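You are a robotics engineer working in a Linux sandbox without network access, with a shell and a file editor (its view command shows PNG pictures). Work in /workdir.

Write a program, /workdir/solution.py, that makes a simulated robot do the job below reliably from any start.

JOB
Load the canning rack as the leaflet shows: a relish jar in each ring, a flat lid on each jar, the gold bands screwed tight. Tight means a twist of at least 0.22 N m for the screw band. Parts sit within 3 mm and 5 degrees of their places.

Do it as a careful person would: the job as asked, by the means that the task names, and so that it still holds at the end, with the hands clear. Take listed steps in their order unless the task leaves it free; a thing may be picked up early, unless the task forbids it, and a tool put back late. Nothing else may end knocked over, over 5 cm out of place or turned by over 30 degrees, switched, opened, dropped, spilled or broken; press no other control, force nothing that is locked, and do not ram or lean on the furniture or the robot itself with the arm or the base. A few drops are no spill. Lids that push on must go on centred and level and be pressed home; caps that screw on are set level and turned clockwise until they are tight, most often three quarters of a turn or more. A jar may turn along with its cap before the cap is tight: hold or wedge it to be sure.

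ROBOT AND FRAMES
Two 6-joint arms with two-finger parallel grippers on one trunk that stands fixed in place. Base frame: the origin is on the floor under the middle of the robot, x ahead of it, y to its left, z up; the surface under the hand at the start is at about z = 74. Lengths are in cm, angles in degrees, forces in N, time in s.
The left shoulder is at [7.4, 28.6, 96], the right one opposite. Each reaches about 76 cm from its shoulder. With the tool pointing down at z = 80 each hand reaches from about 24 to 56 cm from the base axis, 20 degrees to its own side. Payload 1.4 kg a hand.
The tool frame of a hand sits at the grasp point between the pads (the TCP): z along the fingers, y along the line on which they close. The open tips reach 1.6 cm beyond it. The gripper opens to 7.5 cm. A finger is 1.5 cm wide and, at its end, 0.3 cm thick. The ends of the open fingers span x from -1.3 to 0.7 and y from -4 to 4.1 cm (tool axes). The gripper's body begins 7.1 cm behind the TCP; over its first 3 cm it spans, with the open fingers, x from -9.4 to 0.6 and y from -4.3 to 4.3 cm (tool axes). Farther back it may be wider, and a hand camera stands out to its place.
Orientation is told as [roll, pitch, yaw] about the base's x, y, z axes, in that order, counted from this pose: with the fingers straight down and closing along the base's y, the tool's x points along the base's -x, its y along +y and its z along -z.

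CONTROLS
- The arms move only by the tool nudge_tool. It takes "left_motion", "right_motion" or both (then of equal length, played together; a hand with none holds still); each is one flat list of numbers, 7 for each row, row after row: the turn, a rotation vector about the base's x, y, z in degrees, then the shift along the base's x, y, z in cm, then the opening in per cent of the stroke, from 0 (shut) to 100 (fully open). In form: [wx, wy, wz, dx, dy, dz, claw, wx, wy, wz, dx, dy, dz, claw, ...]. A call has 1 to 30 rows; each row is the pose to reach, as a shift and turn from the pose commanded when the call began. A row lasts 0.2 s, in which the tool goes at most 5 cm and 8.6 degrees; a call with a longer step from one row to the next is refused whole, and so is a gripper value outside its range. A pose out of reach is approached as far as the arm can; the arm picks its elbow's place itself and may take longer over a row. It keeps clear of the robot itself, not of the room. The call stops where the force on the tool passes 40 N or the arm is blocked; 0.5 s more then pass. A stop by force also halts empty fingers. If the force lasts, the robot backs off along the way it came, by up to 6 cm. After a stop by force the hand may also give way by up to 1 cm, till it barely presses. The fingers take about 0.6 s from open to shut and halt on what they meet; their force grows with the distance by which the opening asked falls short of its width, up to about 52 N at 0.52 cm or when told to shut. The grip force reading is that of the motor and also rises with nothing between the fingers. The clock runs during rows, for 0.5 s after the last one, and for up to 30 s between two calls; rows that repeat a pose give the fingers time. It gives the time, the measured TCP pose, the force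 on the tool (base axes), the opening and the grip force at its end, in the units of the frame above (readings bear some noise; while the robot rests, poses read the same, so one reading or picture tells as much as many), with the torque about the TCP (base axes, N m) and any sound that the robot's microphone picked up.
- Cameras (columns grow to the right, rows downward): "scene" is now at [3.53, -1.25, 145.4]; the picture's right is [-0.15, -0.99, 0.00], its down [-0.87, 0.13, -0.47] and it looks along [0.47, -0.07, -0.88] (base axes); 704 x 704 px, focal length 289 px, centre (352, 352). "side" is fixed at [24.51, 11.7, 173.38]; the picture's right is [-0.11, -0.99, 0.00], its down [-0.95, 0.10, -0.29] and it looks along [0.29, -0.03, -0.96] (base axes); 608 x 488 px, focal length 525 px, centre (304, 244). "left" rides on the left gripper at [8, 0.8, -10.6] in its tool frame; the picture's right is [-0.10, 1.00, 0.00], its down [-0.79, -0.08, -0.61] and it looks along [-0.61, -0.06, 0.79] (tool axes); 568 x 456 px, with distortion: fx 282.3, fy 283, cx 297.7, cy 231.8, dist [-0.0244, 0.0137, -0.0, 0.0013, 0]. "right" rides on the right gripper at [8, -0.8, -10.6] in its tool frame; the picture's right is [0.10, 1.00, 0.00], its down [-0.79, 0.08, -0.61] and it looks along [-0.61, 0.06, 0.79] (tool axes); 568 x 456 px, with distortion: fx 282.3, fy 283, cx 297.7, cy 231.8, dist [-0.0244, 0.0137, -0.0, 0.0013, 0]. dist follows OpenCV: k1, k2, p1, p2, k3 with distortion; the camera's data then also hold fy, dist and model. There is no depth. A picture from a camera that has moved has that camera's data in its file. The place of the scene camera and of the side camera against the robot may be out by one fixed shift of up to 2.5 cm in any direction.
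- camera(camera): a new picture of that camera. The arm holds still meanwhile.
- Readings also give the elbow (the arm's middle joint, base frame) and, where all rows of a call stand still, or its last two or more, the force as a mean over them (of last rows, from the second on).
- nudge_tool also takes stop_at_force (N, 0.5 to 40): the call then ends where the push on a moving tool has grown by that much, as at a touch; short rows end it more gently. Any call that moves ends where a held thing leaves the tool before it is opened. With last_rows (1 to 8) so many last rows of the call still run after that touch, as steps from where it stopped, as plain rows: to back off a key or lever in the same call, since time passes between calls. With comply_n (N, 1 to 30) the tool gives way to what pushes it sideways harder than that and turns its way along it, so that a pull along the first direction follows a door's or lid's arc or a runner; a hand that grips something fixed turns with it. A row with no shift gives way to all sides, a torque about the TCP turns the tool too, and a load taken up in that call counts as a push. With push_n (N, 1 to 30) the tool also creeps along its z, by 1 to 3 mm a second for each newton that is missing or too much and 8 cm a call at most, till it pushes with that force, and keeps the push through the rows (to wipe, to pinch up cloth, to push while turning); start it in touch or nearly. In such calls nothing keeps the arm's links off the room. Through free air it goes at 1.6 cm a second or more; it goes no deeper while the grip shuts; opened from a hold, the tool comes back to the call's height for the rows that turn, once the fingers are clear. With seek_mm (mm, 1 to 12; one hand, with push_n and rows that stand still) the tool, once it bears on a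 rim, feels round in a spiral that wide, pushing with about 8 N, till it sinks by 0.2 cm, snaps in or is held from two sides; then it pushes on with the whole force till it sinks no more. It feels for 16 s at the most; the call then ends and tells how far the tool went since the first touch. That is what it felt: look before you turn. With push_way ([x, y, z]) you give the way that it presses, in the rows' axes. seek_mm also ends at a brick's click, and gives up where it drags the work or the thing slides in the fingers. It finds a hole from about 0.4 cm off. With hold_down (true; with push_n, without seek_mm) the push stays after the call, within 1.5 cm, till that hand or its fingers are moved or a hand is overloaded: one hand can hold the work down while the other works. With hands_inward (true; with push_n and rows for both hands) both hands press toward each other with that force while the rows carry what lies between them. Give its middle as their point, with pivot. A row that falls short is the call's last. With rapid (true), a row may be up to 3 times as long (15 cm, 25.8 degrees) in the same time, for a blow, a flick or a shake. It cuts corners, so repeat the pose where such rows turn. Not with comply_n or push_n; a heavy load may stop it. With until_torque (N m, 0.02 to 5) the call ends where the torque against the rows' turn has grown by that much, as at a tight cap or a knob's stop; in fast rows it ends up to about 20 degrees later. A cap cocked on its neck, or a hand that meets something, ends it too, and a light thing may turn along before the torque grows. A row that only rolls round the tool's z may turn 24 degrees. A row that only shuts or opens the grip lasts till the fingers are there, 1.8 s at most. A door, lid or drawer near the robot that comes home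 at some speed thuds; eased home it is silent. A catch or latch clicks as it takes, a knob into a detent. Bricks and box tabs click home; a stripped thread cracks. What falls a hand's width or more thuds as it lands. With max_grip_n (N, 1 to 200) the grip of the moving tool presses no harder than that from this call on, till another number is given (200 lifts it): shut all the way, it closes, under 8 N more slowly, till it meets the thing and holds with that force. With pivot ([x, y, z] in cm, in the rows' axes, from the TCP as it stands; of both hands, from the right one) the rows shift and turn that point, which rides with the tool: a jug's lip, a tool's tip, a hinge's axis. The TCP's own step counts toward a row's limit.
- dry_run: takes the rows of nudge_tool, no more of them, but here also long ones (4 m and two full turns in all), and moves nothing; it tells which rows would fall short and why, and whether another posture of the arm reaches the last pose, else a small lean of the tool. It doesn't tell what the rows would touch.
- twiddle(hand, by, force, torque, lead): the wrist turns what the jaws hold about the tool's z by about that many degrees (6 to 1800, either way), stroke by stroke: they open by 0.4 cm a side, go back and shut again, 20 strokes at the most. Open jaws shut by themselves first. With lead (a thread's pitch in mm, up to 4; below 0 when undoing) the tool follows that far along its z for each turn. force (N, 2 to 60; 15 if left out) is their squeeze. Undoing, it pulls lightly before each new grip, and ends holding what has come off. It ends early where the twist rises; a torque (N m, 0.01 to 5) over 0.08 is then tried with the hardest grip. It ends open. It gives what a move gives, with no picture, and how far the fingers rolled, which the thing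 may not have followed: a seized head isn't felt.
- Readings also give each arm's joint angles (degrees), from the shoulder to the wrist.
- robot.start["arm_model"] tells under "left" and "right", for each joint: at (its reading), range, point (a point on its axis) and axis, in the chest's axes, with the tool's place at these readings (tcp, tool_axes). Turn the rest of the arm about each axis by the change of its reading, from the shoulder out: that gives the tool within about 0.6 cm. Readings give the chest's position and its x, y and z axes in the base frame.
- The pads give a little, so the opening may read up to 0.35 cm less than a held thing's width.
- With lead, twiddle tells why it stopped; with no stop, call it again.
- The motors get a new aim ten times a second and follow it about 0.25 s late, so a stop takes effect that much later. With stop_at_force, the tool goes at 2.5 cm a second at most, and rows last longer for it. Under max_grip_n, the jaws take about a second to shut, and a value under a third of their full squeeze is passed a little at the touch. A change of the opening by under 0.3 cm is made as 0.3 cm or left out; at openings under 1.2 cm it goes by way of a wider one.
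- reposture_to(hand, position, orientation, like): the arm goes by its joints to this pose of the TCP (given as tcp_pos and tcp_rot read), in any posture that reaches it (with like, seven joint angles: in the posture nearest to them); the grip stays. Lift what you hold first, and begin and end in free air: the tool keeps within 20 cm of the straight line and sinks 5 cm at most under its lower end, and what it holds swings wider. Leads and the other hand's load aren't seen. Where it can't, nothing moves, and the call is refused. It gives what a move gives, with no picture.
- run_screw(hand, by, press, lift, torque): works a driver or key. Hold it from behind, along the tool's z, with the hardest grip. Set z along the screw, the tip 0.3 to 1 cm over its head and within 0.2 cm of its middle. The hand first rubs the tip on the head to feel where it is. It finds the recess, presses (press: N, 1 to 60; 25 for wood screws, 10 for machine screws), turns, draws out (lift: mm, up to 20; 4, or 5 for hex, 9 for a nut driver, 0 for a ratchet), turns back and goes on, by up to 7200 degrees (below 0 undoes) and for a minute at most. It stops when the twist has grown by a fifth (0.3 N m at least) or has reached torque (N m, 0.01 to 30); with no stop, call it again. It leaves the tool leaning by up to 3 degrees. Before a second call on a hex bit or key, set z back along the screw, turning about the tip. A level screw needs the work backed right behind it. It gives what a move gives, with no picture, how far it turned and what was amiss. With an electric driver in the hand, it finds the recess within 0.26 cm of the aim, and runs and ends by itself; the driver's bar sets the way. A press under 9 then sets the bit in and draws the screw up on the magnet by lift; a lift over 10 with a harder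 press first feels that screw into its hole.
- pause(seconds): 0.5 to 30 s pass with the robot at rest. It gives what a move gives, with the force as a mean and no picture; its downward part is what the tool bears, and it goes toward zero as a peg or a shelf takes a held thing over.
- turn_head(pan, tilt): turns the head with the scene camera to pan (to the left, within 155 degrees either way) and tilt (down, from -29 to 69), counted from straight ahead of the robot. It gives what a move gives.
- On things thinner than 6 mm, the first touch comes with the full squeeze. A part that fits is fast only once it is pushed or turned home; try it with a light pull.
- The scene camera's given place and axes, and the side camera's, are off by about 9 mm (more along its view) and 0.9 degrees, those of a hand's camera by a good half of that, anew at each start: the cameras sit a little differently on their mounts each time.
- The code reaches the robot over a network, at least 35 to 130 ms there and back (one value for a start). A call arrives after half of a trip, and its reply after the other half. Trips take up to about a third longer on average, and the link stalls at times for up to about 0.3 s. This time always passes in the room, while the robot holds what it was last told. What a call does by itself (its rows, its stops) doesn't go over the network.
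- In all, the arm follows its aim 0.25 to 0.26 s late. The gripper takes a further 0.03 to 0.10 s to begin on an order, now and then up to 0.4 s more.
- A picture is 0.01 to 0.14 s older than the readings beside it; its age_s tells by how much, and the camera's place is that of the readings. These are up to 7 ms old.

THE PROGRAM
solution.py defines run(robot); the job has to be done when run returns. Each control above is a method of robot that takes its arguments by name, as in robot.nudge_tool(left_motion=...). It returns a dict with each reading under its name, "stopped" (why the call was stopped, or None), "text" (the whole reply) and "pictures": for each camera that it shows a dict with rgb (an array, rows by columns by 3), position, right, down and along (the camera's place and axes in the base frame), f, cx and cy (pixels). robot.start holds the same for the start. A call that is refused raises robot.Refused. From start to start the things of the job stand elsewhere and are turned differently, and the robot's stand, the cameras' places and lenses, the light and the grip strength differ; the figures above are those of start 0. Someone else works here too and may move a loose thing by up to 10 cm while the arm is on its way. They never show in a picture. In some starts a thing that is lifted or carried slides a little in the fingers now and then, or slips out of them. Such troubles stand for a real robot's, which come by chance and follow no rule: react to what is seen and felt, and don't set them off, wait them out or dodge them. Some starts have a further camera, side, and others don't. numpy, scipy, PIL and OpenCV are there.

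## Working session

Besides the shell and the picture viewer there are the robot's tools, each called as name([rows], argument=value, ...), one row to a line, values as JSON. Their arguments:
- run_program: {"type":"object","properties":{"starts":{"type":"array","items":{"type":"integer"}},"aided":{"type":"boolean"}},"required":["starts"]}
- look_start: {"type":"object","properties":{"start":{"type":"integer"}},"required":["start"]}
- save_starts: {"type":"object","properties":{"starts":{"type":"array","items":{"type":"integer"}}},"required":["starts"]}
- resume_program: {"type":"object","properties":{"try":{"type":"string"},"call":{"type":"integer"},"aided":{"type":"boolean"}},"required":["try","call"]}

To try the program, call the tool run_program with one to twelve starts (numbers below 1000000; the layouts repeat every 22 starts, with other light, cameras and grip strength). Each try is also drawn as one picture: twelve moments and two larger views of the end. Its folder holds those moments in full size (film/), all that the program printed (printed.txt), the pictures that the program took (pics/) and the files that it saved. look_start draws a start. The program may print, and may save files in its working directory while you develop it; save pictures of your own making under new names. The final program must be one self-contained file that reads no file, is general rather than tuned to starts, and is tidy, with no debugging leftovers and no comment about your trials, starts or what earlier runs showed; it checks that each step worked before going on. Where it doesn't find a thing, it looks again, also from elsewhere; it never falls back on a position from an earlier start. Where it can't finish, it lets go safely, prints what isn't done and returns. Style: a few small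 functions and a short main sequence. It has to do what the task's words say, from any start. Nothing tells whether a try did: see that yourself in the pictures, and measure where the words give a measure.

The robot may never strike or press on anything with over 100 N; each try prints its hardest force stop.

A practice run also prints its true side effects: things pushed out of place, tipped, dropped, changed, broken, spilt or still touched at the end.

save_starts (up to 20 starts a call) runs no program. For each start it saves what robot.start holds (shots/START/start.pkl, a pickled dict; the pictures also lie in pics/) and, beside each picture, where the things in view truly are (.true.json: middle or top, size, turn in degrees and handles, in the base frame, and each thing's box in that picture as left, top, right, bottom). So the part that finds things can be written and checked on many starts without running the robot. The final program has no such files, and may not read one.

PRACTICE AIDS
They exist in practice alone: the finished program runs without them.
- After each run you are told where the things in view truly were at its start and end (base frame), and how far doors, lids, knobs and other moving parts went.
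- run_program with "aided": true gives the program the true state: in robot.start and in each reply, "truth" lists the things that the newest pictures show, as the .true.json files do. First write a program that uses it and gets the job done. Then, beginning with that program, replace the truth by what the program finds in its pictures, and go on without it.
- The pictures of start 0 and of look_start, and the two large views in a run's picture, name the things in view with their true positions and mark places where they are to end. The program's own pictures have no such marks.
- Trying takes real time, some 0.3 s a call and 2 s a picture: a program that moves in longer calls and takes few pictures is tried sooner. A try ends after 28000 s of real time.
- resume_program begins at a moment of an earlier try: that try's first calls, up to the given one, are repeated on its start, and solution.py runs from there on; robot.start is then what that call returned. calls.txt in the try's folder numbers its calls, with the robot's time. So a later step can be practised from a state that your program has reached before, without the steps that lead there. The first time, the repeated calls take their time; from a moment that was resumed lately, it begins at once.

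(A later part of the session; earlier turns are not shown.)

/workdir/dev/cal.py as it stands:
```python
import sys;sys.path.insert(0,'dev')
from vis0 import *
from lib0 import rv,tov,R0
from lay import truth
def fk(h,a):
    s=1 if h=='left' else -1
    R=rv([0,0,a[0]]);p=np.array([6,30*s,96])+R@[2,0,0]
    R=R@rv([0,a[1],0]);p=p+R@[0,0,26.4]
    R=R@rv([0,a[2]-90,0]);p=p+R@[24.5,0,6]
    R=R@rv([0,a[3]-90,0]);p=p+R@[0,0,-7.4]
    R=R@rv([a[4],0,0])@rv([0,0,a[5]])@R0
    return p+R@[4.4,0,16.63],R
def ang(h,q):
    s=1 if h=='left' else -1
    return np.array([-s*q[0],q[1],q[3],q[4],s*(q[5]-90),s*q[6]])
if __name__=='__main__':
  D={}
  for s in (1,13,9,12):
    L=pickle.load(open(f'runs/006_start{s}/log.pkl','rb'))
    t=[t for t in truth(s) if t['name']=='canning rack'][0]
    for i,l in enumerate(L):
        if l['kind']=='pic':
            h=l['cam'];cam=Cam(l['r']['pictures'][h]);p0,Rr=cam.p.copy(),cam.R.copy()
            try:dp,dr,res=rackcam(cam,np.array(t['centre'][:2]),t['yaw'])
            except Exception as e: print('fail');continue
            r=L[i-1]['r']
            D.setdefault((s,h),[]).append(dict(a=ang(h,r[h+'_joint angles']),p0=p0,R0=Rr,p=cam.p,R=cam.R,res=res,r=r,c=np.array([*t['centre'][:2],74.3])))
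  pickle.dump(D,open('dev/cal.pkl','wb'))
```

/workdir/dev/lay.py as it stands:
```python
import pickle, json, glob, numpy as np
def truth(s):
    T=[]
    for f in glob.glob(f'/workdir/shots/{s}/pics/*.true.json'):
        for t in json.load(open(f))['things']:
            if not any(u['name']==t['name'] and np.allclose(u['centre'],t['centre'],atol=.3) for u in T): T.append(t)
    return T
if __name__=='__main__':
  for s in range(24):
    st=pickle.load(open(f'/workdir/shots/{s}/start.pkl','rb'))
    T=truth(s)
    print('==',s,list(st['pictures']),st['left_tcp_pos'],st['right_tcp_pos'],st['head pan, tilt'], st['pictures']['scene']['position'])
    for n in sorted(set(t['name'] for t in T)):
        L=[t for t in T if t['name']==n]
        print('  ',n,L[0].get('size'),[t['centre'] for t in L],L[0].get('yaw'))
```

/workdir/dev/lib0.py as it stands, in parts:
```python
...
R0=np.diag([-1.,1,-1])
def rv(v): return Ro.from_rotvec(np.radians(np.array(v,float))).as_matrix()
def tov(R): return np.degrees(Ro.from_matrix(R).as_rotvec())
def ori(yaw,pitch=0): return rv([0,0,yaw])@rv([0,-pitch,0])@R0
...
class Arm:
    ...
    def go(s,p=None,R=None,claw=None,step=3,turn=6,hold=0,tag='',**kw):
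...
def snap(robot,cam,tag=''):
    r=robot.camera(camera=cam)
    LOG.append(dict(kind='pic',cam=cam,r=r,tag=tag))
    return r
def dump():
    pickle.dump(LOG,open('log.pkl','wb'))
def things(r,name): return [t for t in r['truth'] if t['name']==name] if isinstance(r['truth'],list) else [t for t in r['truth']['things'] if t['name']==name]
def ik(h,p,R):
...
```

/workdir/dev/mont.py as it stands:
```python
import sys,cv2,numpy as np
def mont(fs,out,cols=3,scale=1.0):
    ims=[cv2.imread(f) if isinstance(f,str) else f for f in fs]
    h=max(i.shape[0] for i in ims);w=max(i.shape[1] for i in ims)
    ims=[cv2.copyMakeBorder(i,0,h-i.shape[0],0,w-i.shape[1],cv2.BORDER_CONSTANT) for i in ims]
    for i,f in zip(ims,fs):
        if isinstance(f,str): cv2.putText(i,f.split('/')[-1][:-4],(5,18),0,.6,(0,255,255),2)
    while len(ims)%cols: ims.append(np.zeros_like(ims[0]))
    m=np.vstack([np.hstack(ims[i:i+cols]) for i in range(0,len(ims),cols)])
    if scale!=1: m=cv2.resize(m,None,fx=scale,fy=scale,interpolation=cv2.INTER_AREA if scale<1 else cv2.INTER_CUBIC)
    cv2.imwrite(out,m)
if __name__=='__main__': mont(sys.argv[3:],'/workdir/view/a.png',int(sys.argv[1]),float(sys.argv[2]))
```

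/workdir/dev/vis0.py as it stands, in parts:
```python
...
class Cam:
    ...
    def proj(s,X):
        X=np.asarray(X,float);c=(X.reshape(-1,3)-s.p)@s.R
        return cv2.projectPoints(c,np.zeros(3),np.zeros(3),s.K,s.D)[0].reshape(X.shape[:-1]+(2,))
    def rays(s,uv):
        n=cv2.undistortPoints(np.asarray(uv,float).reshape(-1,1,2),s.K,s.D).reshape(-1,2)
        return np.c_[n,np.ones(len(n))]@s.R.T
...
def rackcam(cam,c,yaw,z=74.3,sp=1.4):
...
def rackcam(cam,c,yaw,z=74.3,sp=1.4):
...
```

```bash
cd /workdir; cat > dev/t3.py <<'E'
import sys;sys.path.insert(0,'dev')
from cal import *
D=pickle.load(open('dev/cal.pkl','rb'))
for key in [(1,'right'),(9,'right')]:
    h=key[1]
    for v in D[key]:
        p,R=fk(key[1],v['a']);e=v['R']@v['R0'].T
        tp=v['p']+e@(p-v['p0']);r=v['r']
        print(v['a'].round(0),'rot',rv([0,0,-v['a'][0]])@tov(e),'tcp',rv([0,0,-v['a'][0]])@(tp-p),round(v['res'],1),r[h+'_wrist_force'],'camdiff',(R.T@(v['p0']-p)).round(1))
E
python3 dev/t3.py
```

```text
[ 52.  67.  23.  77.  -4. -61.] rot [-0.42 11.6   0.31] tcp [-4.3  -2.07 -4.13] 0.4 [-4.2, -5.9, -0.8] camdiff [  7.8  -0.8 -10.8]
[ 44.  43.  72.  62.  -3. -50.] rot [-0.39  4.67  0.66] tcp [-0.78 -1.73 -0.19] 0.4 [4.0, 5.9, -0.8] camdiff [  7.8  -0.8 -10.7]
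[ 53.  63.  31.  77.   1. -77.] rot [-0.46  8.41  0.39] tcp [-2.91 -1.91 -2.59] 0.3 [-6.2, -8.8, -2.3] camdiff [  7.9  -0.9 -10.7]
[ 41.  58.  45.  75.   6. -69.] rot [-0.53  5.4   0.51] tcp [-1.34 -1.48 -0.75] 0.5 [2.8, 1.5, 0.0] camdiff [  7.9  -0.9 -10.7]
[ 54.  36.  80.  48. -23. -59.] rot [-0.24  5.86  0.48] tcp [-1.71 -1.84 -1.41] 0.5 [1.0, 0.9, 0.2] camdiff [  7.9  -0.9 -10.7]
[66. 57. 36. 78. -2. 28.] rot [-0.41  6.19  0.33] tcp [-1.33 -2.8  -0.91] 0.5 [-1.8, -3.5, -0.9] camdiff [  8.1  -0.8 -10.7]
[ 70.  52.  54.  70. -11.  58.] rot [-0.34  6.12  0.27] tcp [-1.02 -2.62 -0.89] 0.4 [1.0, 2.3, 0.3] camdiff [  8.1  -0.7 -10.7]
[51. 41. 77. 40. 28. 62.] rot [-0.47  5.79  0.69] tcp [-0.47 -2.42 -1.63] 0.7 [-0.6, 0.6, 0.2] camdiff [  8.   -0.7 -10.7]
[ 43.  46.  49.  80.  -4. -29.] rot [-0.32  5.37  0.64] tcp [-1.05 -1.72 -0.49] 0.3 [0.3, 1.2, -0.3] camdiff [  8.   -0.9 -10.7]
[44. 61. 35. 67.  9. 18.] rot [-0.37  5.67  0.41] tcp [-1.22 -2.44 -1.32] 0.4 [4.3, 3.7, 0.1] camdiff [  8.1  -0.8 -10.7]
[ 40.  31.  86.  58.  11. 103.] rot [-0.16  5.43  0.6 ] tcp [ 0.22 -1.46 -0.89] 0.3 [2.4, 2.5, 0.8] camdiff [  8.1  -0.6 -10.7]
[ 61.  29.  88.  32. -12. -26.] rot [-0.36  6.    0.58] tcp [-1.86 -2.45 -1.83] 0.4 [-0.9, -2.3, 0.3] camdiff [  8.   -0.9 -10.7]
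[ 48.  29.  85.  54. -12. -44.] rot [-0.42  5.63  0.63] tcp [-1.41 -1.69 -0.83] 0.4 [-1.6, -1.6, -0.6] camdiff [  8.   -0.9 -10.6]
[ 48.  42.  53.  82.   1. -76.] rot [-0.63  5.45  0.58] tcp [-1.23 -1.42 -0.69] 0.3 [-1.9, -1.8, -1.2] camdiff [  7.9  -0.9 -10.7]
[ 37.  20. 104.  29.  19.  19.] rot [-0.44  5.42  0.58] tcp [-0.49 -2.09 -1.44] 0.2 [1.2, 0.7, 0.0] camdiff [  8.   -0.8 -10.7]
[ 55.  18.  90.  56. -23. -66.] rot [-0.2   5.82  0.49] tcp [-1.68 -1.73 -1.28] 0.3 [-0.7, -2.5, -1.3] camdiff [  7.9  -0.9 -10.6]
[ 43.  28.  92.  43. -22. -57.] rot [-0.16  5.24  1.  ] tcp [-0.47 -1.53 -1.36] 0.5 [-1.4, -1.4, 0.1] camdiff [  8.   -0.7 -10.7]
[57. 40. 67. 65. -2. 27.] rot [-0.23  5.3   0.96] tcp [-0.79 -1.66 -1.09] 0.5 [1.8, 1.8, 0.5] camdiff [  7.9  -0.7 -10.6]
[ 60.  38.  78.  60. -11.  58.] rot [-0.1   5.42  0.89] tcp [-0.94 -1.62 -1.14] 0.4 [1.5, 0.9, 0.0] camdiff [  7.9  -0.7 -10.7]
[40. 32. 92. 33. 29. 62.] rot [-0.82  4.28  1.12] tcp [-0.47 -1.14 -1.49] 0.5 [-3.0, -1.5, -0.1] camdiff [  7.9  -0.7 -10.6]
[ 37.   6. 126.  23.  23.  54.] rot [-0.84  4.28  1.13] tcp [-0.42 -0.96 -1.5 ] 0.4 [0.4, 1.4, 1.0] camdiff [  7.9  -0.7 -10.6]
[ 61.  56.  27.  80. -15. -25.] rot [0.1  8.46 1.07] tcp [-1.66 -1.86 -2.75] 0.4 [-3.9, -7.0, -3.3] camdiff [  8.1  -0.7 -10.6]
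[ 54.  17. 112.  42. -14. -66.] rot [0.05 5.2  1.26] tcp [-0.76 -1.61 -1.19] 1.5 [0.6, 1.7, -0.5] camdiff [  8.   -0.8 -10.7]
[ 32.  39.  62.  75.  -5. -27.] rot [-0.02  4.58  1.2 ] tcp [-0.1  -0.91 -0.81] 0.3 [-3.5, -1.7, -1.7] camdiff [  8.   -0.7 -10.7]
[34. 50. 55. 57.  9. 18.] rot [-0.51  4.66  0.95] tcp [-0.36 -1.24 -1.23] 0.5 [-8.1, -4.5, -2.2] camdiff [  8.   -0.6 -10.7]
[ 27.  29.  89.  57.  11. 106.] rot [-0.42  4.3   1.18] tcp [-0.44 -0.68 -1.18] 0.3 [3.1, 1.6, 0.2] camdiff [  7.8  -0.8 -10.7]
[ 51.  20. 102.  28. -13. -26.] rot [-0.45  5.23  1.12] tcp [-0.58 -1.68 -1.7 ] 0.3 [0.4, -0.5, -0.6] camdiff [  8.   -0.6 -10.7]
[31. 55. 38. 79.  3. 52.] rot [-0.14  5.65  1.27] tcp [-0.84 -0.72 -1.62] 0.3 [-8.7, -4.7, -3.2] camdiff [  7.9  -0.7 -10.6]
[53. 50. 37. 74. -6. -0.] rot [-0.26  5.18  1.19] tcp [-0.74 -1.6  -1.49] 0.4 [-4.8, -6.5, -2.9] camdiff [  8.   -0.7 -10.7]
[ 36.  34.  68.  77.   1. -73.] rot [-0.05  4.52  1.22] tcp [-0.16 -1.18 -0.95] 0.3 [1.5, 1.6, 0.9] camdiff [  8.1  -0.8 -10.6]
[ 23.  17. 108.  30.  20.  23.] rot [-0.67  4.28  1.16] tcp [-0.12 -0.58 -1.36] 0.3 [0.8, 0.9, 1.4] camdiff [  8.   -0.7 -10.7]
[37. 36. 56. 76. 16. 64.] rot [-0.46  4.47  0.96] tcp [-0.44 -1.17 -1.17] 0.4 [-5.5, -4.6, -2.9] camdiff [  7.9  -0.7 -10.6]
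```

```bash
cd /workdir; python3 - <<'E'
s=open('dev/lib0.py').read()
s=s.replace("LOG=[]\n","LOG=[]\n_f=open('out.txt','w')\n_p=print\ndef print(*a): _p(*a,file=_f,flush=True)\n")
s=s.replace("def dump():","def dump():\n    import traceback;traceback.print_exc(file=_f)")
open('dev/lib0.py','w').write(s)
E
cat > dev/e4.py <<'E'
def run(robot):
    try:
        A={h:Arm(robot,h) for h in('left','right')}
        a=A['right'];A['left'].go([26,36,98],ori(0))
        u=np.array([np.cos(.9),np.sin(.9),0]);b=np.array([6,-30,90])
        R=ori(110,5)
        rs=[r for r in np.arange(44,60,.02) if ik('right',b+u*r,R) is not None]
        q3=np.array([ik('right',b+u*r,R)[2] for r in rs])
        for t in(70,50,40,34,28,24,20,20,24,28,34,40,50):
            r=rs[np.argmin(abs(q3-t))]
            a.go(b+u*r,R,hold=2);snap(robot,'right')
        r=rs[np.argmin(abs(q3-22))]
        a.go(b+u*44,R,hold=0)
        a.go(b+u*r,R,hold=2);snap(robot,'right')
        a.go(hold=10);snap(robot,'right')
    finally: dump()
E
cat dev/lib0.py dev/e4.py > solution.py
```

```text
(no output)
```

run_program(starts=[1])

```text
start 1: the program ran to its end; ended at 30 s after 32 calls; force stops 0; side effects: none; picture: runs/007_start1/film.png
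truly, at the start (base frame, cm): canning rack middle [39.0, 12.0, 76.6], turned -88.0 degrees; relish jar middle [42.5, 43.0, 77.9], turned 112.0 degrees; flat lid middle [25.9, -9.6, 76.4], turned -101.0 degrees; relish jar middle [54.9, 44.2, 77.9], turned -173.0 degrees; flat lid middle [24.3, -18.1, 76.4], turned -101.0 degrees; relish jar middle [32.6, 30.0, 77.9], turned 137.0 degrees; flat lid middle [34.1, -11.1, 76.4], turned -101.0 degrees; relish jar middle [53.8, 31.5, 77.9], turned 34.0 degrees; flat lid middle [32.5, -19.6, 76.4], turned -101.0 degrees; screw band middle [43.0, -9.0, 74.7], turned -90.0 degrees; screw band middle [46.6, -17.3, 74.7], turned -85.0 degrees; screw band middle [54.9, -6.8, 74.7], turned 86.0 degrees; screw band middle [63.6, -14.1, 74.7], turned 141.0 degrees; peg board middle [29.2, -14.6, 75.1], turned -101.0 degrees; white pizza box lid flap middle [37.5, -31.9, 74.1], turned to 0.0 degrees (shut 90.0, open 0.0); white pizza box left lid wing middle [27.4, -42.2, 74.1], turned to 0.0 degrees (shut 90.0, open 0.0)
truly, at the end (base frame, cm): canning rack middle [39.0, 12.0, 76.6], turned -88.0 degrees; relish jar middle [42.5, 43.0, 77.9], turned 112.0 degrees; flat lid middle [25.9, -9.6, 76.4], turned -101.0 degrees; relish jar middle [54.9, 44.2, 77.9], turned -173.0 degrees; flat lid middle [24.3, -18.1, 76.4], turned -101.0 degrees; relish jar middle [32.6, 30.0, 77.9], turned 137.0 degrees; flat lid middle [34.1, -11.1, 76.4], turned -101.0 degrees; relish jar middle [53.8, 31.5, 77.9], turned 34.0 degrees; flat lid middle [32.5, -19.6, 76.4], turned -101.0 degrees; screw band middle [43.0, -9.0, 74.7], turned -90.0 degrees; screw band middle [46.6, -17.3, 74.7], turned -85.0 degrees; screw band middle [54.9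, -6.8, 74.7], turned 86.0 degrees; screw band middle [63.6, -14.1, 74.7], turned 141.0 degrees; peg board middle [29.2, -14.6, 75.1], turned -101.0 degrees; canning leaflet middle [70.0, 16.9, 87.3], turned -89.0 degrees; white pizza box lid flap middle [37.5, -31.9, 74.1], turned to 0.0 degrees (shut 90.0, open 0.0)
truly, parts that move: white pizza box lid flap turns from 90 (shut) to 0 (open) degrees: 0 at the start, 0 to 0 on the way, 0 at the end; white pizza box left lid wing turns from 90 (shut) to 0 (open) degrees: 0 at the start, 0 to 0 on the way, 0 at the end
```

```bash
cd /workdir; cat > dev/t3.py <<'E'
import sys;sys.path.insert(0,'dev')
from cal import *
L=pickle.load(open('runs/007_start1/log.pkl','rb'))
for i,l in enumerate(L):
    if l['kind']=='pic':
        h=l['cam'];cam=Cam(l['r']['pictures'][h]);p0,Rr=cam.p.copy(),cam.R.copy()
        dp,dr,res=rackcam(cam,np.array([39,12.]),-88.)
        r=L[i-1]['r'];a=ang(h,r[h+'_joint angles'])
        p,R=fk(h,a);e=cam.R@Rr.T
        tp=cam.p+e@(p-p0)
        print(a.round(0),'rot',rv([0,0,-a[0]])@tov(e),'tcp',rv([0,0,-a[0]])@(tp-p),round(res,1),r[h+'_wrist_force'],np.array(r[h+'_tcp_pos'])-L[i-1]['cp'])
E
python3 dev/t3.py
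```

```text
[54. 42. 63. 71.  4. 55.] rot [-0.29  5.62  0.31] tcp [-0.51 -2.56 -0.65] 0.3 [-2.0, -1.4, -0.3] [ 0.04 -0.16  0.2 ]
[54. 50. 51. 76.  4. 55.] rot [-0.25  5.46  0.32] tcp [-0.49 -2.55 -0.75] 0.3 [-2.9, -3.5, -1.0] [ 0.1  -0.04  0.01]
[54. 55. 41. 80.  4. 55.] rot [-0.28  5.57  0.37] tcp [-0.51 -2.51 -0.8 ] 0.3 [-3.3, -5.1, -2.6] [ 0.03 -0.11 -0.05]
[54. 58. 36. 80.  4. 55.] rot [-0.45  5.36  0.34] tcp [-0.57 -2.53 -0.94] 0.3 [-4.7, -6.9, -3.9] [ 0.81  0.98 -0.19]
[54. 60. 32. 79.  4. 55.] rot [-0.51  5.25  0.32] tcp [-0.72 -2.57 -1.12] 0.4 [-3.7, -5.0, -2.7] [1.68 2.13 0.08]
[54. 60. 32. 79.  4. 55.] rot [-0.56  5.27  0.32] tcp [-0.73 -2.56 -1.11] 0.4 [-3.9, -4.0, -2.5] [1.68 2.14 0.08]
[54. 60. 32. 79.  4. 55.] rot [-0.54  5.27  0.32] tcp [-0.72 -2.56 -1.11] 0.4 [-2.2, -5.0, -3.1] [1.69 2.14 0.09]
[54. 60. 32. 79.  4. 55.] rot [-0.5   5.27  0.33] tcp [-0.72 -2.57 -1.12] 0.4 [-3.5, -4.4, -2.9] [1.69 2.15 0.09]
[54. 60. 32. 79.  4. 55.] rot [-0.53  5.27  0.34] tcp [-0.73 -2.56 -1.12] 0.4 [-3.7, -4.4, -1.7] [1.69 2.15 0.09]
[54. 60. 32. 79.  4. 55.] rot [-0.49  5.24  0.33] tcp [-0.73 -2.57 -1.13] 0.3 [-3.9, -4.2, -2.4] [1.69 2.16 0.1 ]
[54. 59. 34. 80.  4. 55.] rot [-0.41  5.34  0.39] tcp [-0.67 -2.53 -1.06] 0.3 [2.4, 3.6, -0.7] [ 1.19  1.48 -0.41]
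[54. 56. 40. 81.  4. 55.] rot [-0.36  5.62  0.38] tcp [-0.61 -2.49 -0.85] 0.3 [3.4, 4.2, 1.4] [ 0.28  0.26 -0.11]
[54. 51. 50. 77.  4. 55.] rot [-0.26  5.71  0.38] tcp [-0.54 -2.49 -0.75] 0.3 [2.0, 2.7, 0.5] [-0.03 -0.18 -0.24]
[54. 60. 33. 79.  4. 55.] rot [-0.43  7.62  0.34] tcp [-1.36 -2.52 -2.07] 0.4 [-6.1, -7.2, -3.9] [ 1.4   1.78 -0.02]
[54. 60. 33. 79.  4. 55.] rot [-0.49  5.3   0.36] tcp [-0.66 -2.53 -1.05] 0.4 [-4.6, -6.7, -4.7] [1.44 1.83 0.02]
```

```bash
cd /workdir; cat > dev/t3.py <<'E'
import sys;sys.path.insert(0,'dev')
from cal import *
from lib0 import ik
L=pickle.load(open('runs/007_start1/log.pkl','rb'))
for i,l in enumerate(L):
    if l['kind']=='go' and l['h']=='right':
        r=l['r'];print(r['time_s'],ik('right',l['cp'],l['cR']),r['right_tcp_pos'],r['right_tcp_rot'],[x for x in r['text'].split('\n') if 'reach' in x or 'short' in x], L[i+1]['r']['pictures']['right']['age_s'] if L[i+1]['kind']=='pic' else '')
E
python3 dev/t3.py; rm -f out.txt
```

```text
7.0 [54.71 43.07 62.83 71.24  4.11 55.19] [33.39, 4.31, 90.2] [-0.2, -5.1, 109.6] [] 0.021
8.5 [54.56 50.38 49.96 76.82  4.12 55.34] [34.87, 6.21, 90.01] [-0.4, -5.2, 109.8] [] 0.025
9.8 [54.48 55.79 39.99 81.38  4.12 55.42] [35.61, 7.16, 89.95] [-0.2, -5.0, 109.8] [] 0.019
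11.2 [54.45 58.94 34.04 84.19  4.12 55.45] [36.75, 8.71, 89.81] [-2.8, -6.9, 110.1] [] 0.046
12.6 [54.43 60.81 30.43 85.93  4.12 55.47] [37.79, 10.07, 90.08] [-5.6, -8.7, 110.5] [] 0.05
14.0 [54.43 60.81 30.43 85.93  4.12 55.47] [37.79, 10.08, 90.08] [-5.6, -8.7, 110.5] [] 0.021
15.4 [54.43 60.81 30.43 85.93  4.12 55.47] [37.8, 10.08, 90.09] [-5.6, -8.7, 110.5] [] 0.052
16.8 [54.43 60.81 30.43 85.93  4.12 55.47] [37.8, 10.09, 90.09] [-5.6, -8.7, 110.5] [] 0.023
18.3 [54.43 60.81 30.43 85.93  4.12 55.47] [37.8, 10.09, 90.09] [-5.7, -8.8, 110.5] [] 0.02
19.6 [54.43 60.81 30.43 85.93  4.12 55.47] [37.8, 10.1, 90.1] [-5.7, -8.8, 110.5] [] 0.034
21.0 [54.45 58.94 34.04 84.19  4.12 55.45] [37.13, 9.21, 89.59] [-3.5, -7.3, 110.2] [] 0.041
22.4 [54.48 55.79 39.99 81.38  4.12 55.42] [35.86, 7.53, 89.89] [-0.6, -5.4, 109.9] [] 0.025
23.8 [54.56 50.38 49.96 76.82  4.12 55.34] [34.74, 6.07, 89.76] [0.4, -4.6, 109.8] [] 0.032
24.8 [54.71 43.07 62.83 71.24  4.11 55.19] [33.43, 4.39, 90.02] [0.1, -4.9, 109.9] [] 
26.4 [54.43 60.81 30.43 85.93  4.12 55.47] [37.51, 9.72, 89.98] [-4.8, -8.2, 110.4] [] 0.029
29.4 [54.43 60.81 30.43 85.93  4.12 55.47] [37.55, 9.77, 90.02] [-4.9, -8.3, 110.5] [] 0.038
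```

```bash
cd /workdir; python3 - <<'E'
import sys;sys.path.insert(0,'dev')
from mont import mont
import cv2,numpy as np
def cr(f,x,y,r,k): 
    im=cv2.imread(f);return cv2.resize(im[max(y-r,0):y+r,max(x-r,0):x+r],(k,k),interpolation=cv2.INTER_CUBIC)
P='runs/005_start1/pics/';Q='runs/004_start1/pics/'
mont([cr(Q+'006_left.png',232,225,35,520),cr(Q+'006_left.png',396,212,35,520),cr(P+'026_left.png',292,195,85,520),cr(P+'033_left.png',312,195,85,520),cr(Q+'018_left.png',135,135,50,520),cr('shots/1/pics/000_right.png',400,110,90,520)],'view/a.png',3)
E
```

```text
(no output)
```

View /workdir/view/a.png

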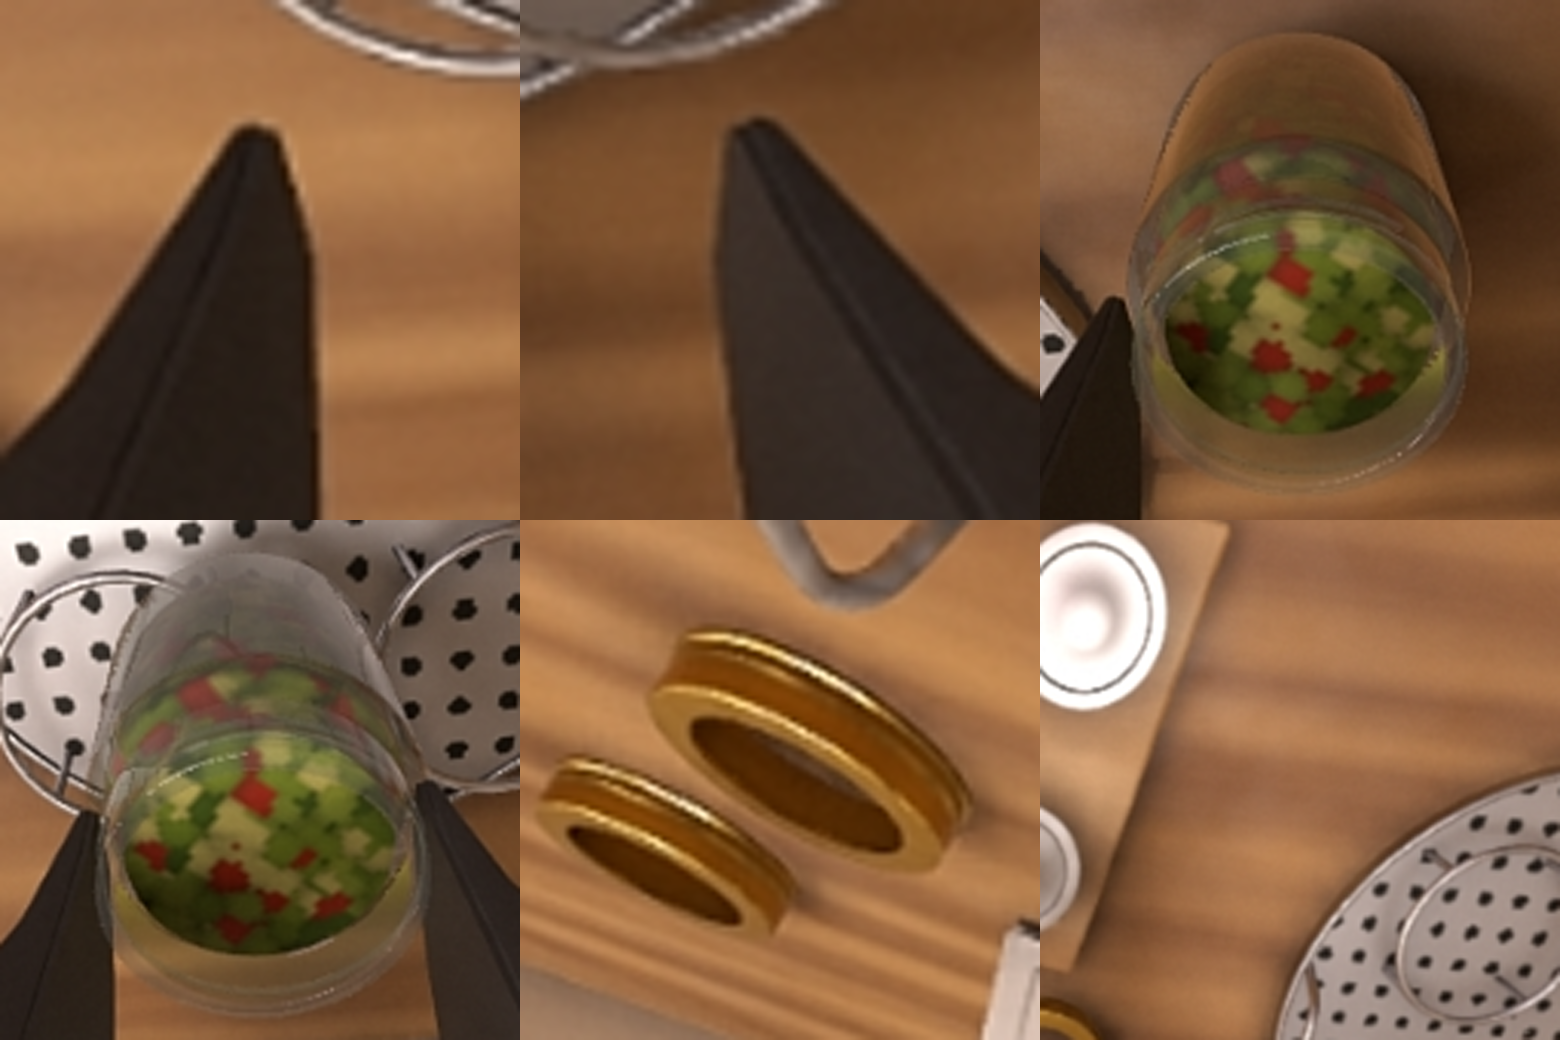

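```bash
cd /workdir; cat >> dev/vis0.py <<'E'
def tips(red):
    """apex pixels of the two open fingers"""
    g=cv2.GaussianBlur(red.astype(np.float32),(0,0),.7)
    out=[]
    for x0,x1,lean in((170,290,.35),(320,440,-.45)):
        roi=g[150:300,x0:x1];dark=np.percentile(roi[-30:],20);light=np.median(roi[:50])
        n,lab,st,_=cv2.connectedComponentsWithStats(cv2.morphologyEx((roi<dark+.35*(light-dark)).astype(np.uint8),cv2.MORPH_OPEN,np.ones((3,3))))
        v,u=np.nonzero(lab==1+np.argmax(st[1:,4]));k=np.argmin(v-lean*u);u,v=u[k]+x0,v[k]+150
        big=cv2.resize(g[v-8:v+9,u-8:u+9],None,fx=8,fy=8,interpolation=cv2.INTER_CUBIC)
        lev=(np.percentile(big,8)+np.percentile(big,60))/2
        n,lab,st,_=cv2.connectedComponentsWithStats((big<lev).astype(np.uint8))
        b,a=np.nonzero(lab==1+np.argmax(st[1:,4]));s=b-lean*a;k=s<s.min()+16
        out.append([u-8.5+(a[k].mean()+.5)/8,v-8.5+(b[k].mean()+.5)/8])
    return np.array(out)
E
cat > dev/t4.py <<'E'
import sys;sys.path.insert(0,'dev')
from cal import *
O={'left':[],'right':[]}
for s in range(40):
    st=pickle.load(open(f'shots/{s}/start.pkl','rb'))
    for h in O:
        cam=Cam(st['pictures'][h]);R=Ro.from_euler('xyz',st[h+'_tcp_rot'],degrees=True).as_matrix()@R0;p=np.array(st[h+'_tcp_pos'])
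        try:uv=tips(cam.rgb[...,0])
        except: continue
        d=cam.rays(uv)@R;c=R.T@(cam.p-p)
        A=np.c_[-d[0],d[1]];t=np.linalg.lstsq(A,[0,7.8,0],rcond=None)[0]
        # equal depth along the mean ray in the xz plane
        n=d[:,[0,2]];n=np.linalg.norm(n,axis=1);e=d/n[:,None];k=7.8/(e[1,1]-e[0,1])
        X=c+e*k
        O[h].append(np.r_[X.mean(0),np.degrees(np.arctan2(e[1,0],e[1,2])-np.arctan2(e[0,0],e[0,2])),uv.ravel(),c,tov(R.T@cam.R)])
for h in O:
    a=np.array(O[h]);print(h,len(a));print(np.median(a,0),'\n',a.mean(0),'\n',a.std(0),'\n',a.min(0),'\n',a.max(0))
L=pickle.load(open('runs/006_start1/log.pkl','rb'))
for h in O:
    P=[l['r']['pictures'][h]['rgb'][...,0] for l in L if l['kind']=='pic' and l['cam']==h]
    for i in range(0,16,4): print(h,tips(np.max(P[i:i+4],0)).ravel(),tips(P[i]).ravel())
E
python3 dev/t4.py
```

```text
left 40
[  0.59  -0.05   1.6   -0.   219.51 205.96 373.59 193.96   7.94   0.79 -10.67 -28.46 -31.37  91.76] 
 [  0.36   0.09   2.02  -0.25 223.57 203.94 374.38 192.39   7.94   0.78 -10.66 -28.46 -31.38  91.76] 
 [ 0.98  0.53  1.59  1.59 14.18  7.77  6.78  5.78  0.09  0.06  0.08  0.07  0.07  0.05] 
 [ -3.    -0.79   0.61  -7.41 208.46 173.48 359.53 176.2    7.49   0.67 -10.7  -28.62 -31.49  91.65] 
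 [  1.56   1.77   8.14   3.98 271.12 213.93 391.22 201.96   8.06   0.87 -10.19 -28.36 -31.2   91.88]
right 40
[  0.42   0.     1.51  -0.02 220.42 195.9  373.08 208.95   7.99  -0.76 -10.64 -30.57 -27.73  81.09] 
 [  0.42   0.01   1.59  -0.09 220.73 195.61 373.98 208.9    7.95  -0.78 -10.62 -30.58 -27.72  81.09] 
 [0.52 0.3  0.58 0.78 7.09 7.25 5.26 5.66 0.13 0.08 0.11 0.06 0.06 0.04] 
 [ -1.07  -0.61   0.43  -4.7  209.34 171.07 361.14 193.29   7.31  -0.94 -10.67 -30.76 -27.87  80.99] 
 [  1.66   0.67   3.06   0.74 234.28 209.07 384.55 221.55   8.13  -0.65  -9.96 -30.47 -27.6   81.18]
left [231.49 207.8  391.4  194.  ] [231.53 207.93 391.57 193.42]
left [231.68 207.91 391.29 193.9 ] [191.47 142.34 391.16 194.02]
left [231.67 207.82 390.81 193.7 ] [231.84 207.84 392.19 192.57]
left [231.53 207.82 391.05 194.11] [231.54 207.85 391.04 194.15]
right [233.92 195.36 381.55 206.01] [233.97 195.45 380.98 202.73]
right [234.02 194.97 381.44 206.15] [233.73 195.07 381.58 206.3 ]
right [233.89 195.2  381.46 206.33] [233.93 195.29 381.56 206.11]
right [233.82 195.29 381.63 206.13] [233.83 195.3  380.34 206.74]
```

```bash
cd /workdir; cat > dev/t4.py <<'E'
import sys;sys.path.insert(0,'dev')
from cal import *
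from mont import mont
L=pickle.load(open('runs/006_start1/log.pkl','rb'))
h='left'
P=[l['r']['pictures'][h] for l in L if l['kind']=='pic' and l['cam']==h]
cam=Cam(P[0]);cam.rgb=np.percentile([p['rgb'] for p in P],80,axis=0).astype(np.uint8)
uv=tips(cam.rgb[...,0]);cam.R=rv([-28.46,-31.38,91.76]);d=cam.rays(uv)
e=d/np.linalg.norm(d[:,[0,2]],axis=1)[:,None];k=7.8/(e[1,1]-e[0,1]);cam.p=np.array([.55,0,1.55])-(e*k).mean(0);print(cam.p)
ims=[]
for y in(-3.75,3.75):
    X,Z=np.meshgrid(np.arange(-8,3,.02),np.arange(-8,3,.02))
    uv=cam.proj(np.dstack([X,np.full_like(X,y),Z])).astype(np.float32)
    im=cv2.remap(np.clip(cam.rgb*2.2,0,255).astype(np.uint8),uv[...,0],uv[...,1],cv2.INTER_CUBIC)[...,::-1].copy()
    im[::50]=im[::50]//2+100;im[:,::50]=im[:,::50]//2+100;cv2.circle(im,(400,400),4,(0,0,255),-1);ims.append(im)
im=cv2.imread('runs/004_start1/pics/026_scene.png')[180:400,180:400]
ims.append(cv2.resize(im,(550,550),interpolation=cv2.INTER_CUBIC))
mont(ims,'view/a.png',3)
E
python3 dev/t4.py
```

```text
[  7.81   0.11 -10.23]
```

View /workdir/view/a.png

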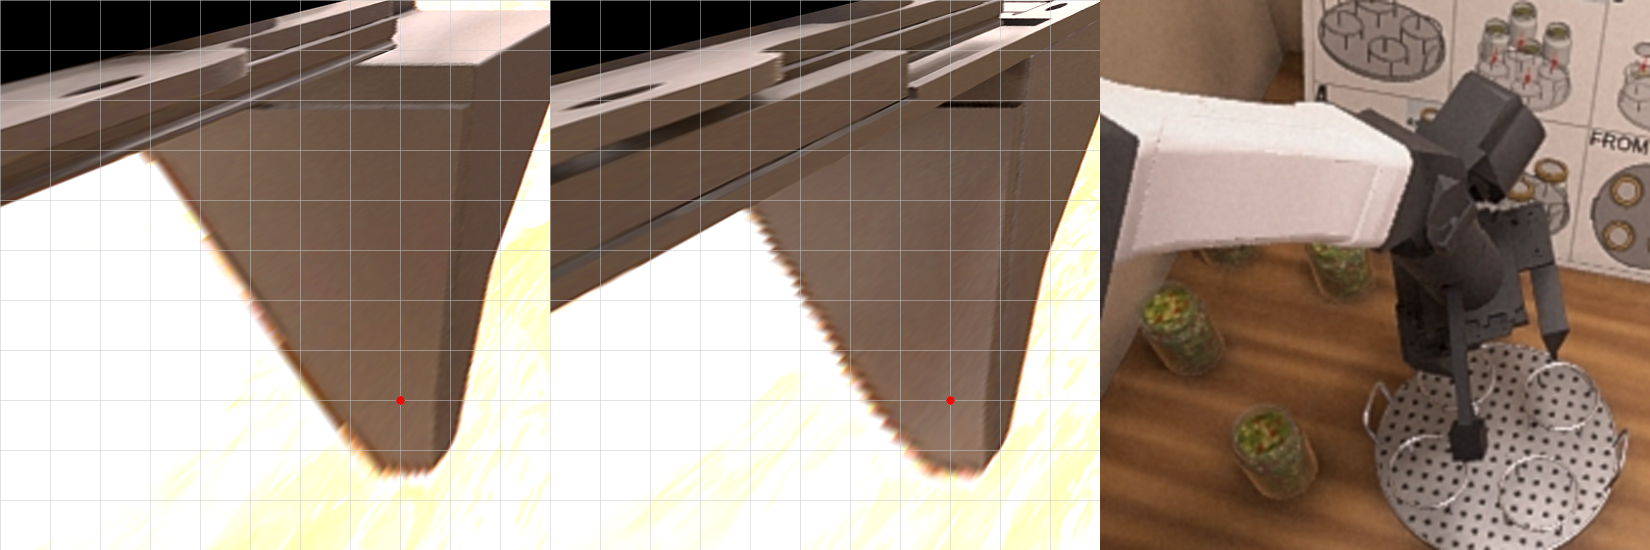

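```bash
cd /workdir; cat > dev/t2.py <<'E'
import sys;sys.path.insert(0,'dev')
from cal import *
D=pickle.load(open('dev/cal.pkl','rb'))
def lev(h,a):
    p,R=fk(h,a);return -np.array([(fk(h,a+np.eye(6)[i]*.01)[0]-p)[2]/.01 for i in range(6)])
mid=np.array([0,30,80,60,0,0])
models={'none':0,'sag':5,'gain':6,'base':5,'back':6,'fric':6,'gain+base':11,'sag+base':10,'cross':12,'axes':6}
res={m:[] for m in models}
for (s,h),V in D.items():
    prev=None
    for v in V:
        v['dir']=np.sign(v['a']-prev) if prev is not None else np.zeros(6);prev=v['a'];v['g']=lev(h,v['a'])
        p,R=fk(h,v['a']);J=[]
        for i in range(6):
            p1,R1=fk(h,v['a']+np.eye(6)[i]*.01);J.append(np.r_[(p1-p)/100,np.radians(tov(R1@R.T))]/np.radians(.01))
        v['tau']=np.array(J)@np.r_[v['r'][h+'_wrist_force'],v['r'][h+'_moment']]
    V=[v for v in V if v['res']<1 and v['a'][2]>40 and v['a'][3]<80]
    for m,n in models.items():
        def f(x):
            o=[];y=x[14:]
            for v in V:
                a=v['a']+x[:6]
                if 'sag' in m:a=a+np.r_[0,y[:5]]*v['g']
                if 'gain' in m:a=a+y[:6]*(v['a']-mid)/57
                if 'back' in m:a=a+y[:6]*v['dir']*.2
                if 'fric' in m:a=a+y[:6]*v['tau']*.2
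                if 'cross' in m:a=a+y[:6]*np.sin(np.radians(v['a'])*2)*.5+y[6:]*np.cos(np.radians(v['a'])*2)*.5
                p,R=fk(h,a);p0,Rn=fk(h,v['a'])
                if 'base' in m:
                    b=np.array([6,30 if h=='left' else -30,92]);T=rv([y[-5]*.3,y[-4]*.3,0]);p=b+T@(p-b)+y[-3:]*.2;R=T@R
                if 'axes' in m:
                    A=rv([0,0,a[0]]);T=A@rv(y[:3]*.3)@A.T;p=p+A@y[3:]*.2;R=T@R
                pc=p+R@(Rn.T@(v['p0']-p0)+x[6:9]);Rc=R@rv(x[9:12])@Rn.T@v['R0']
                Z=rv([0,0,x[12]]);pt=v['c']+Z@(v['p']-v['c'])+[0,0,x[13]]
                e=Rc@(Z@v['R']).T;A=rv([0,0,-v['a'][0]])
                o.append(np.r_[A@(pc+e@(v['c']-pt)-v['c']-[0,0,x[13]])/.05,A@tov(e)/.15])
            return np.r_[np.ravel(o),x[:6]/3,x[6:9]/.6,x[9:12]/.6,x[12]/.3,x[13]/.2,x[14:]/3]
        r=least_squares(f,np.zeros(14+n),loss='soft_l1',max_nfev=15)
        E=r.fun[:-14-n].reshape(-1,6)*[.05,.05,.05,.15,.15,.15];res[m].append(E)
        if m in('gain',):print(s,h,m,r.x)
for m in res:print(m,np.sqrt((np.vstack(res[m])**2).mean(0)))
E
time python3 dev/t2.py
```

```text
1 left gain [-1.4  -1.95  3.92 -5.02  1.42 -0.65 -0.35 -0.82 -0.39 -0.37  0.04  0.15 -1.32  0.35  0.44  1.2  -0.29  0.   -0.25 -0.13]
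1 right gain [-1.04  2.24  0.7   1.54  0.11  0.77  0.15 -0.59 -0.21  0.15  0.26 -0.54 -1.37 -0.29 -1.16 -0.49  0.1  -0.17  0.1  -0.06]
13 left gain [-0.81 -3.25  1.13 -1.76  0.63  1.61 -0.97 -0.48  0.03 -1.29 -0.43 -1.13 -1.27  1.25  0.92  2.21 -0.24 -0.73 -0.81 -0.29]
13 right gain [ 0.37  2.36 -1.4   2.14 -1.99 -0.37  0.7  -0.   -0.44  0.39  0.29  0.17 -1.02 -0.06 -1.18 -0.92 -0.32 -0.48  0.04  0.04]
9 left gain [-0.62  2.37 -2.34  2.85  1.3  -2.84  0.74  0.21 -0.65 -0.63 -0.05 -0.02  0.22  0.12 -1.31 -0.64 -0.1  -0.3   0.43  0.18]
9 right gain [-0.38  3.56 -3.2   4.2  -0.02  1.53 -0.23  0.13  0.11 -0.2   0.3  -0.1  -1.05 -0.03 -1.73 -1.23  0.15 -0.11 -0.05 -0.06]
12 left gain [-1.26  1.05 -0.96  1.27  2.87 -0.62  0.03  0.13  0.12  0.46 -0.1  -0.01  0.08  0.18 -0.71 -0.44 -0.12 -0.52  0.29  0.01]
12 right gain [ 0.42 -0.52  1.29 -1.52 -0.84 -2.3  -0.06 -0.05 -0.35 -0.07  0.06  0.08  0.17  0.18 -0.21  0.1  -0.32 -0.28  0.01 -0.01]
none [0.23 0.21 0.19 0.2  0.3  0.16]
sag [0.12 0.19 0.14 0.22 0.43 0.17]
gain [0.14 0.1  0.11 0.21 0.49 0.26]
base [0.12 0.11 0.08 0.15 0.18 0.13]
back [0.18 0.16 0.17 0.2  0.27 0.15]
fric [0.16 0.2  0.18 0.2  0.31 0.16]
gain+base [0.08 0.08 0.06 0.11 0.2  0.13]
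sag+base [0.08 0.08 0.06 0.1  0.15 0.13]
cross [0.12 0.09 0.1  0.19 0.43 0.25]
axes [0.14 0.2  0.1  0.17 0.22 0.12]
real	0m59.204s
user	0m59.288s
sys	0m0.060s
```

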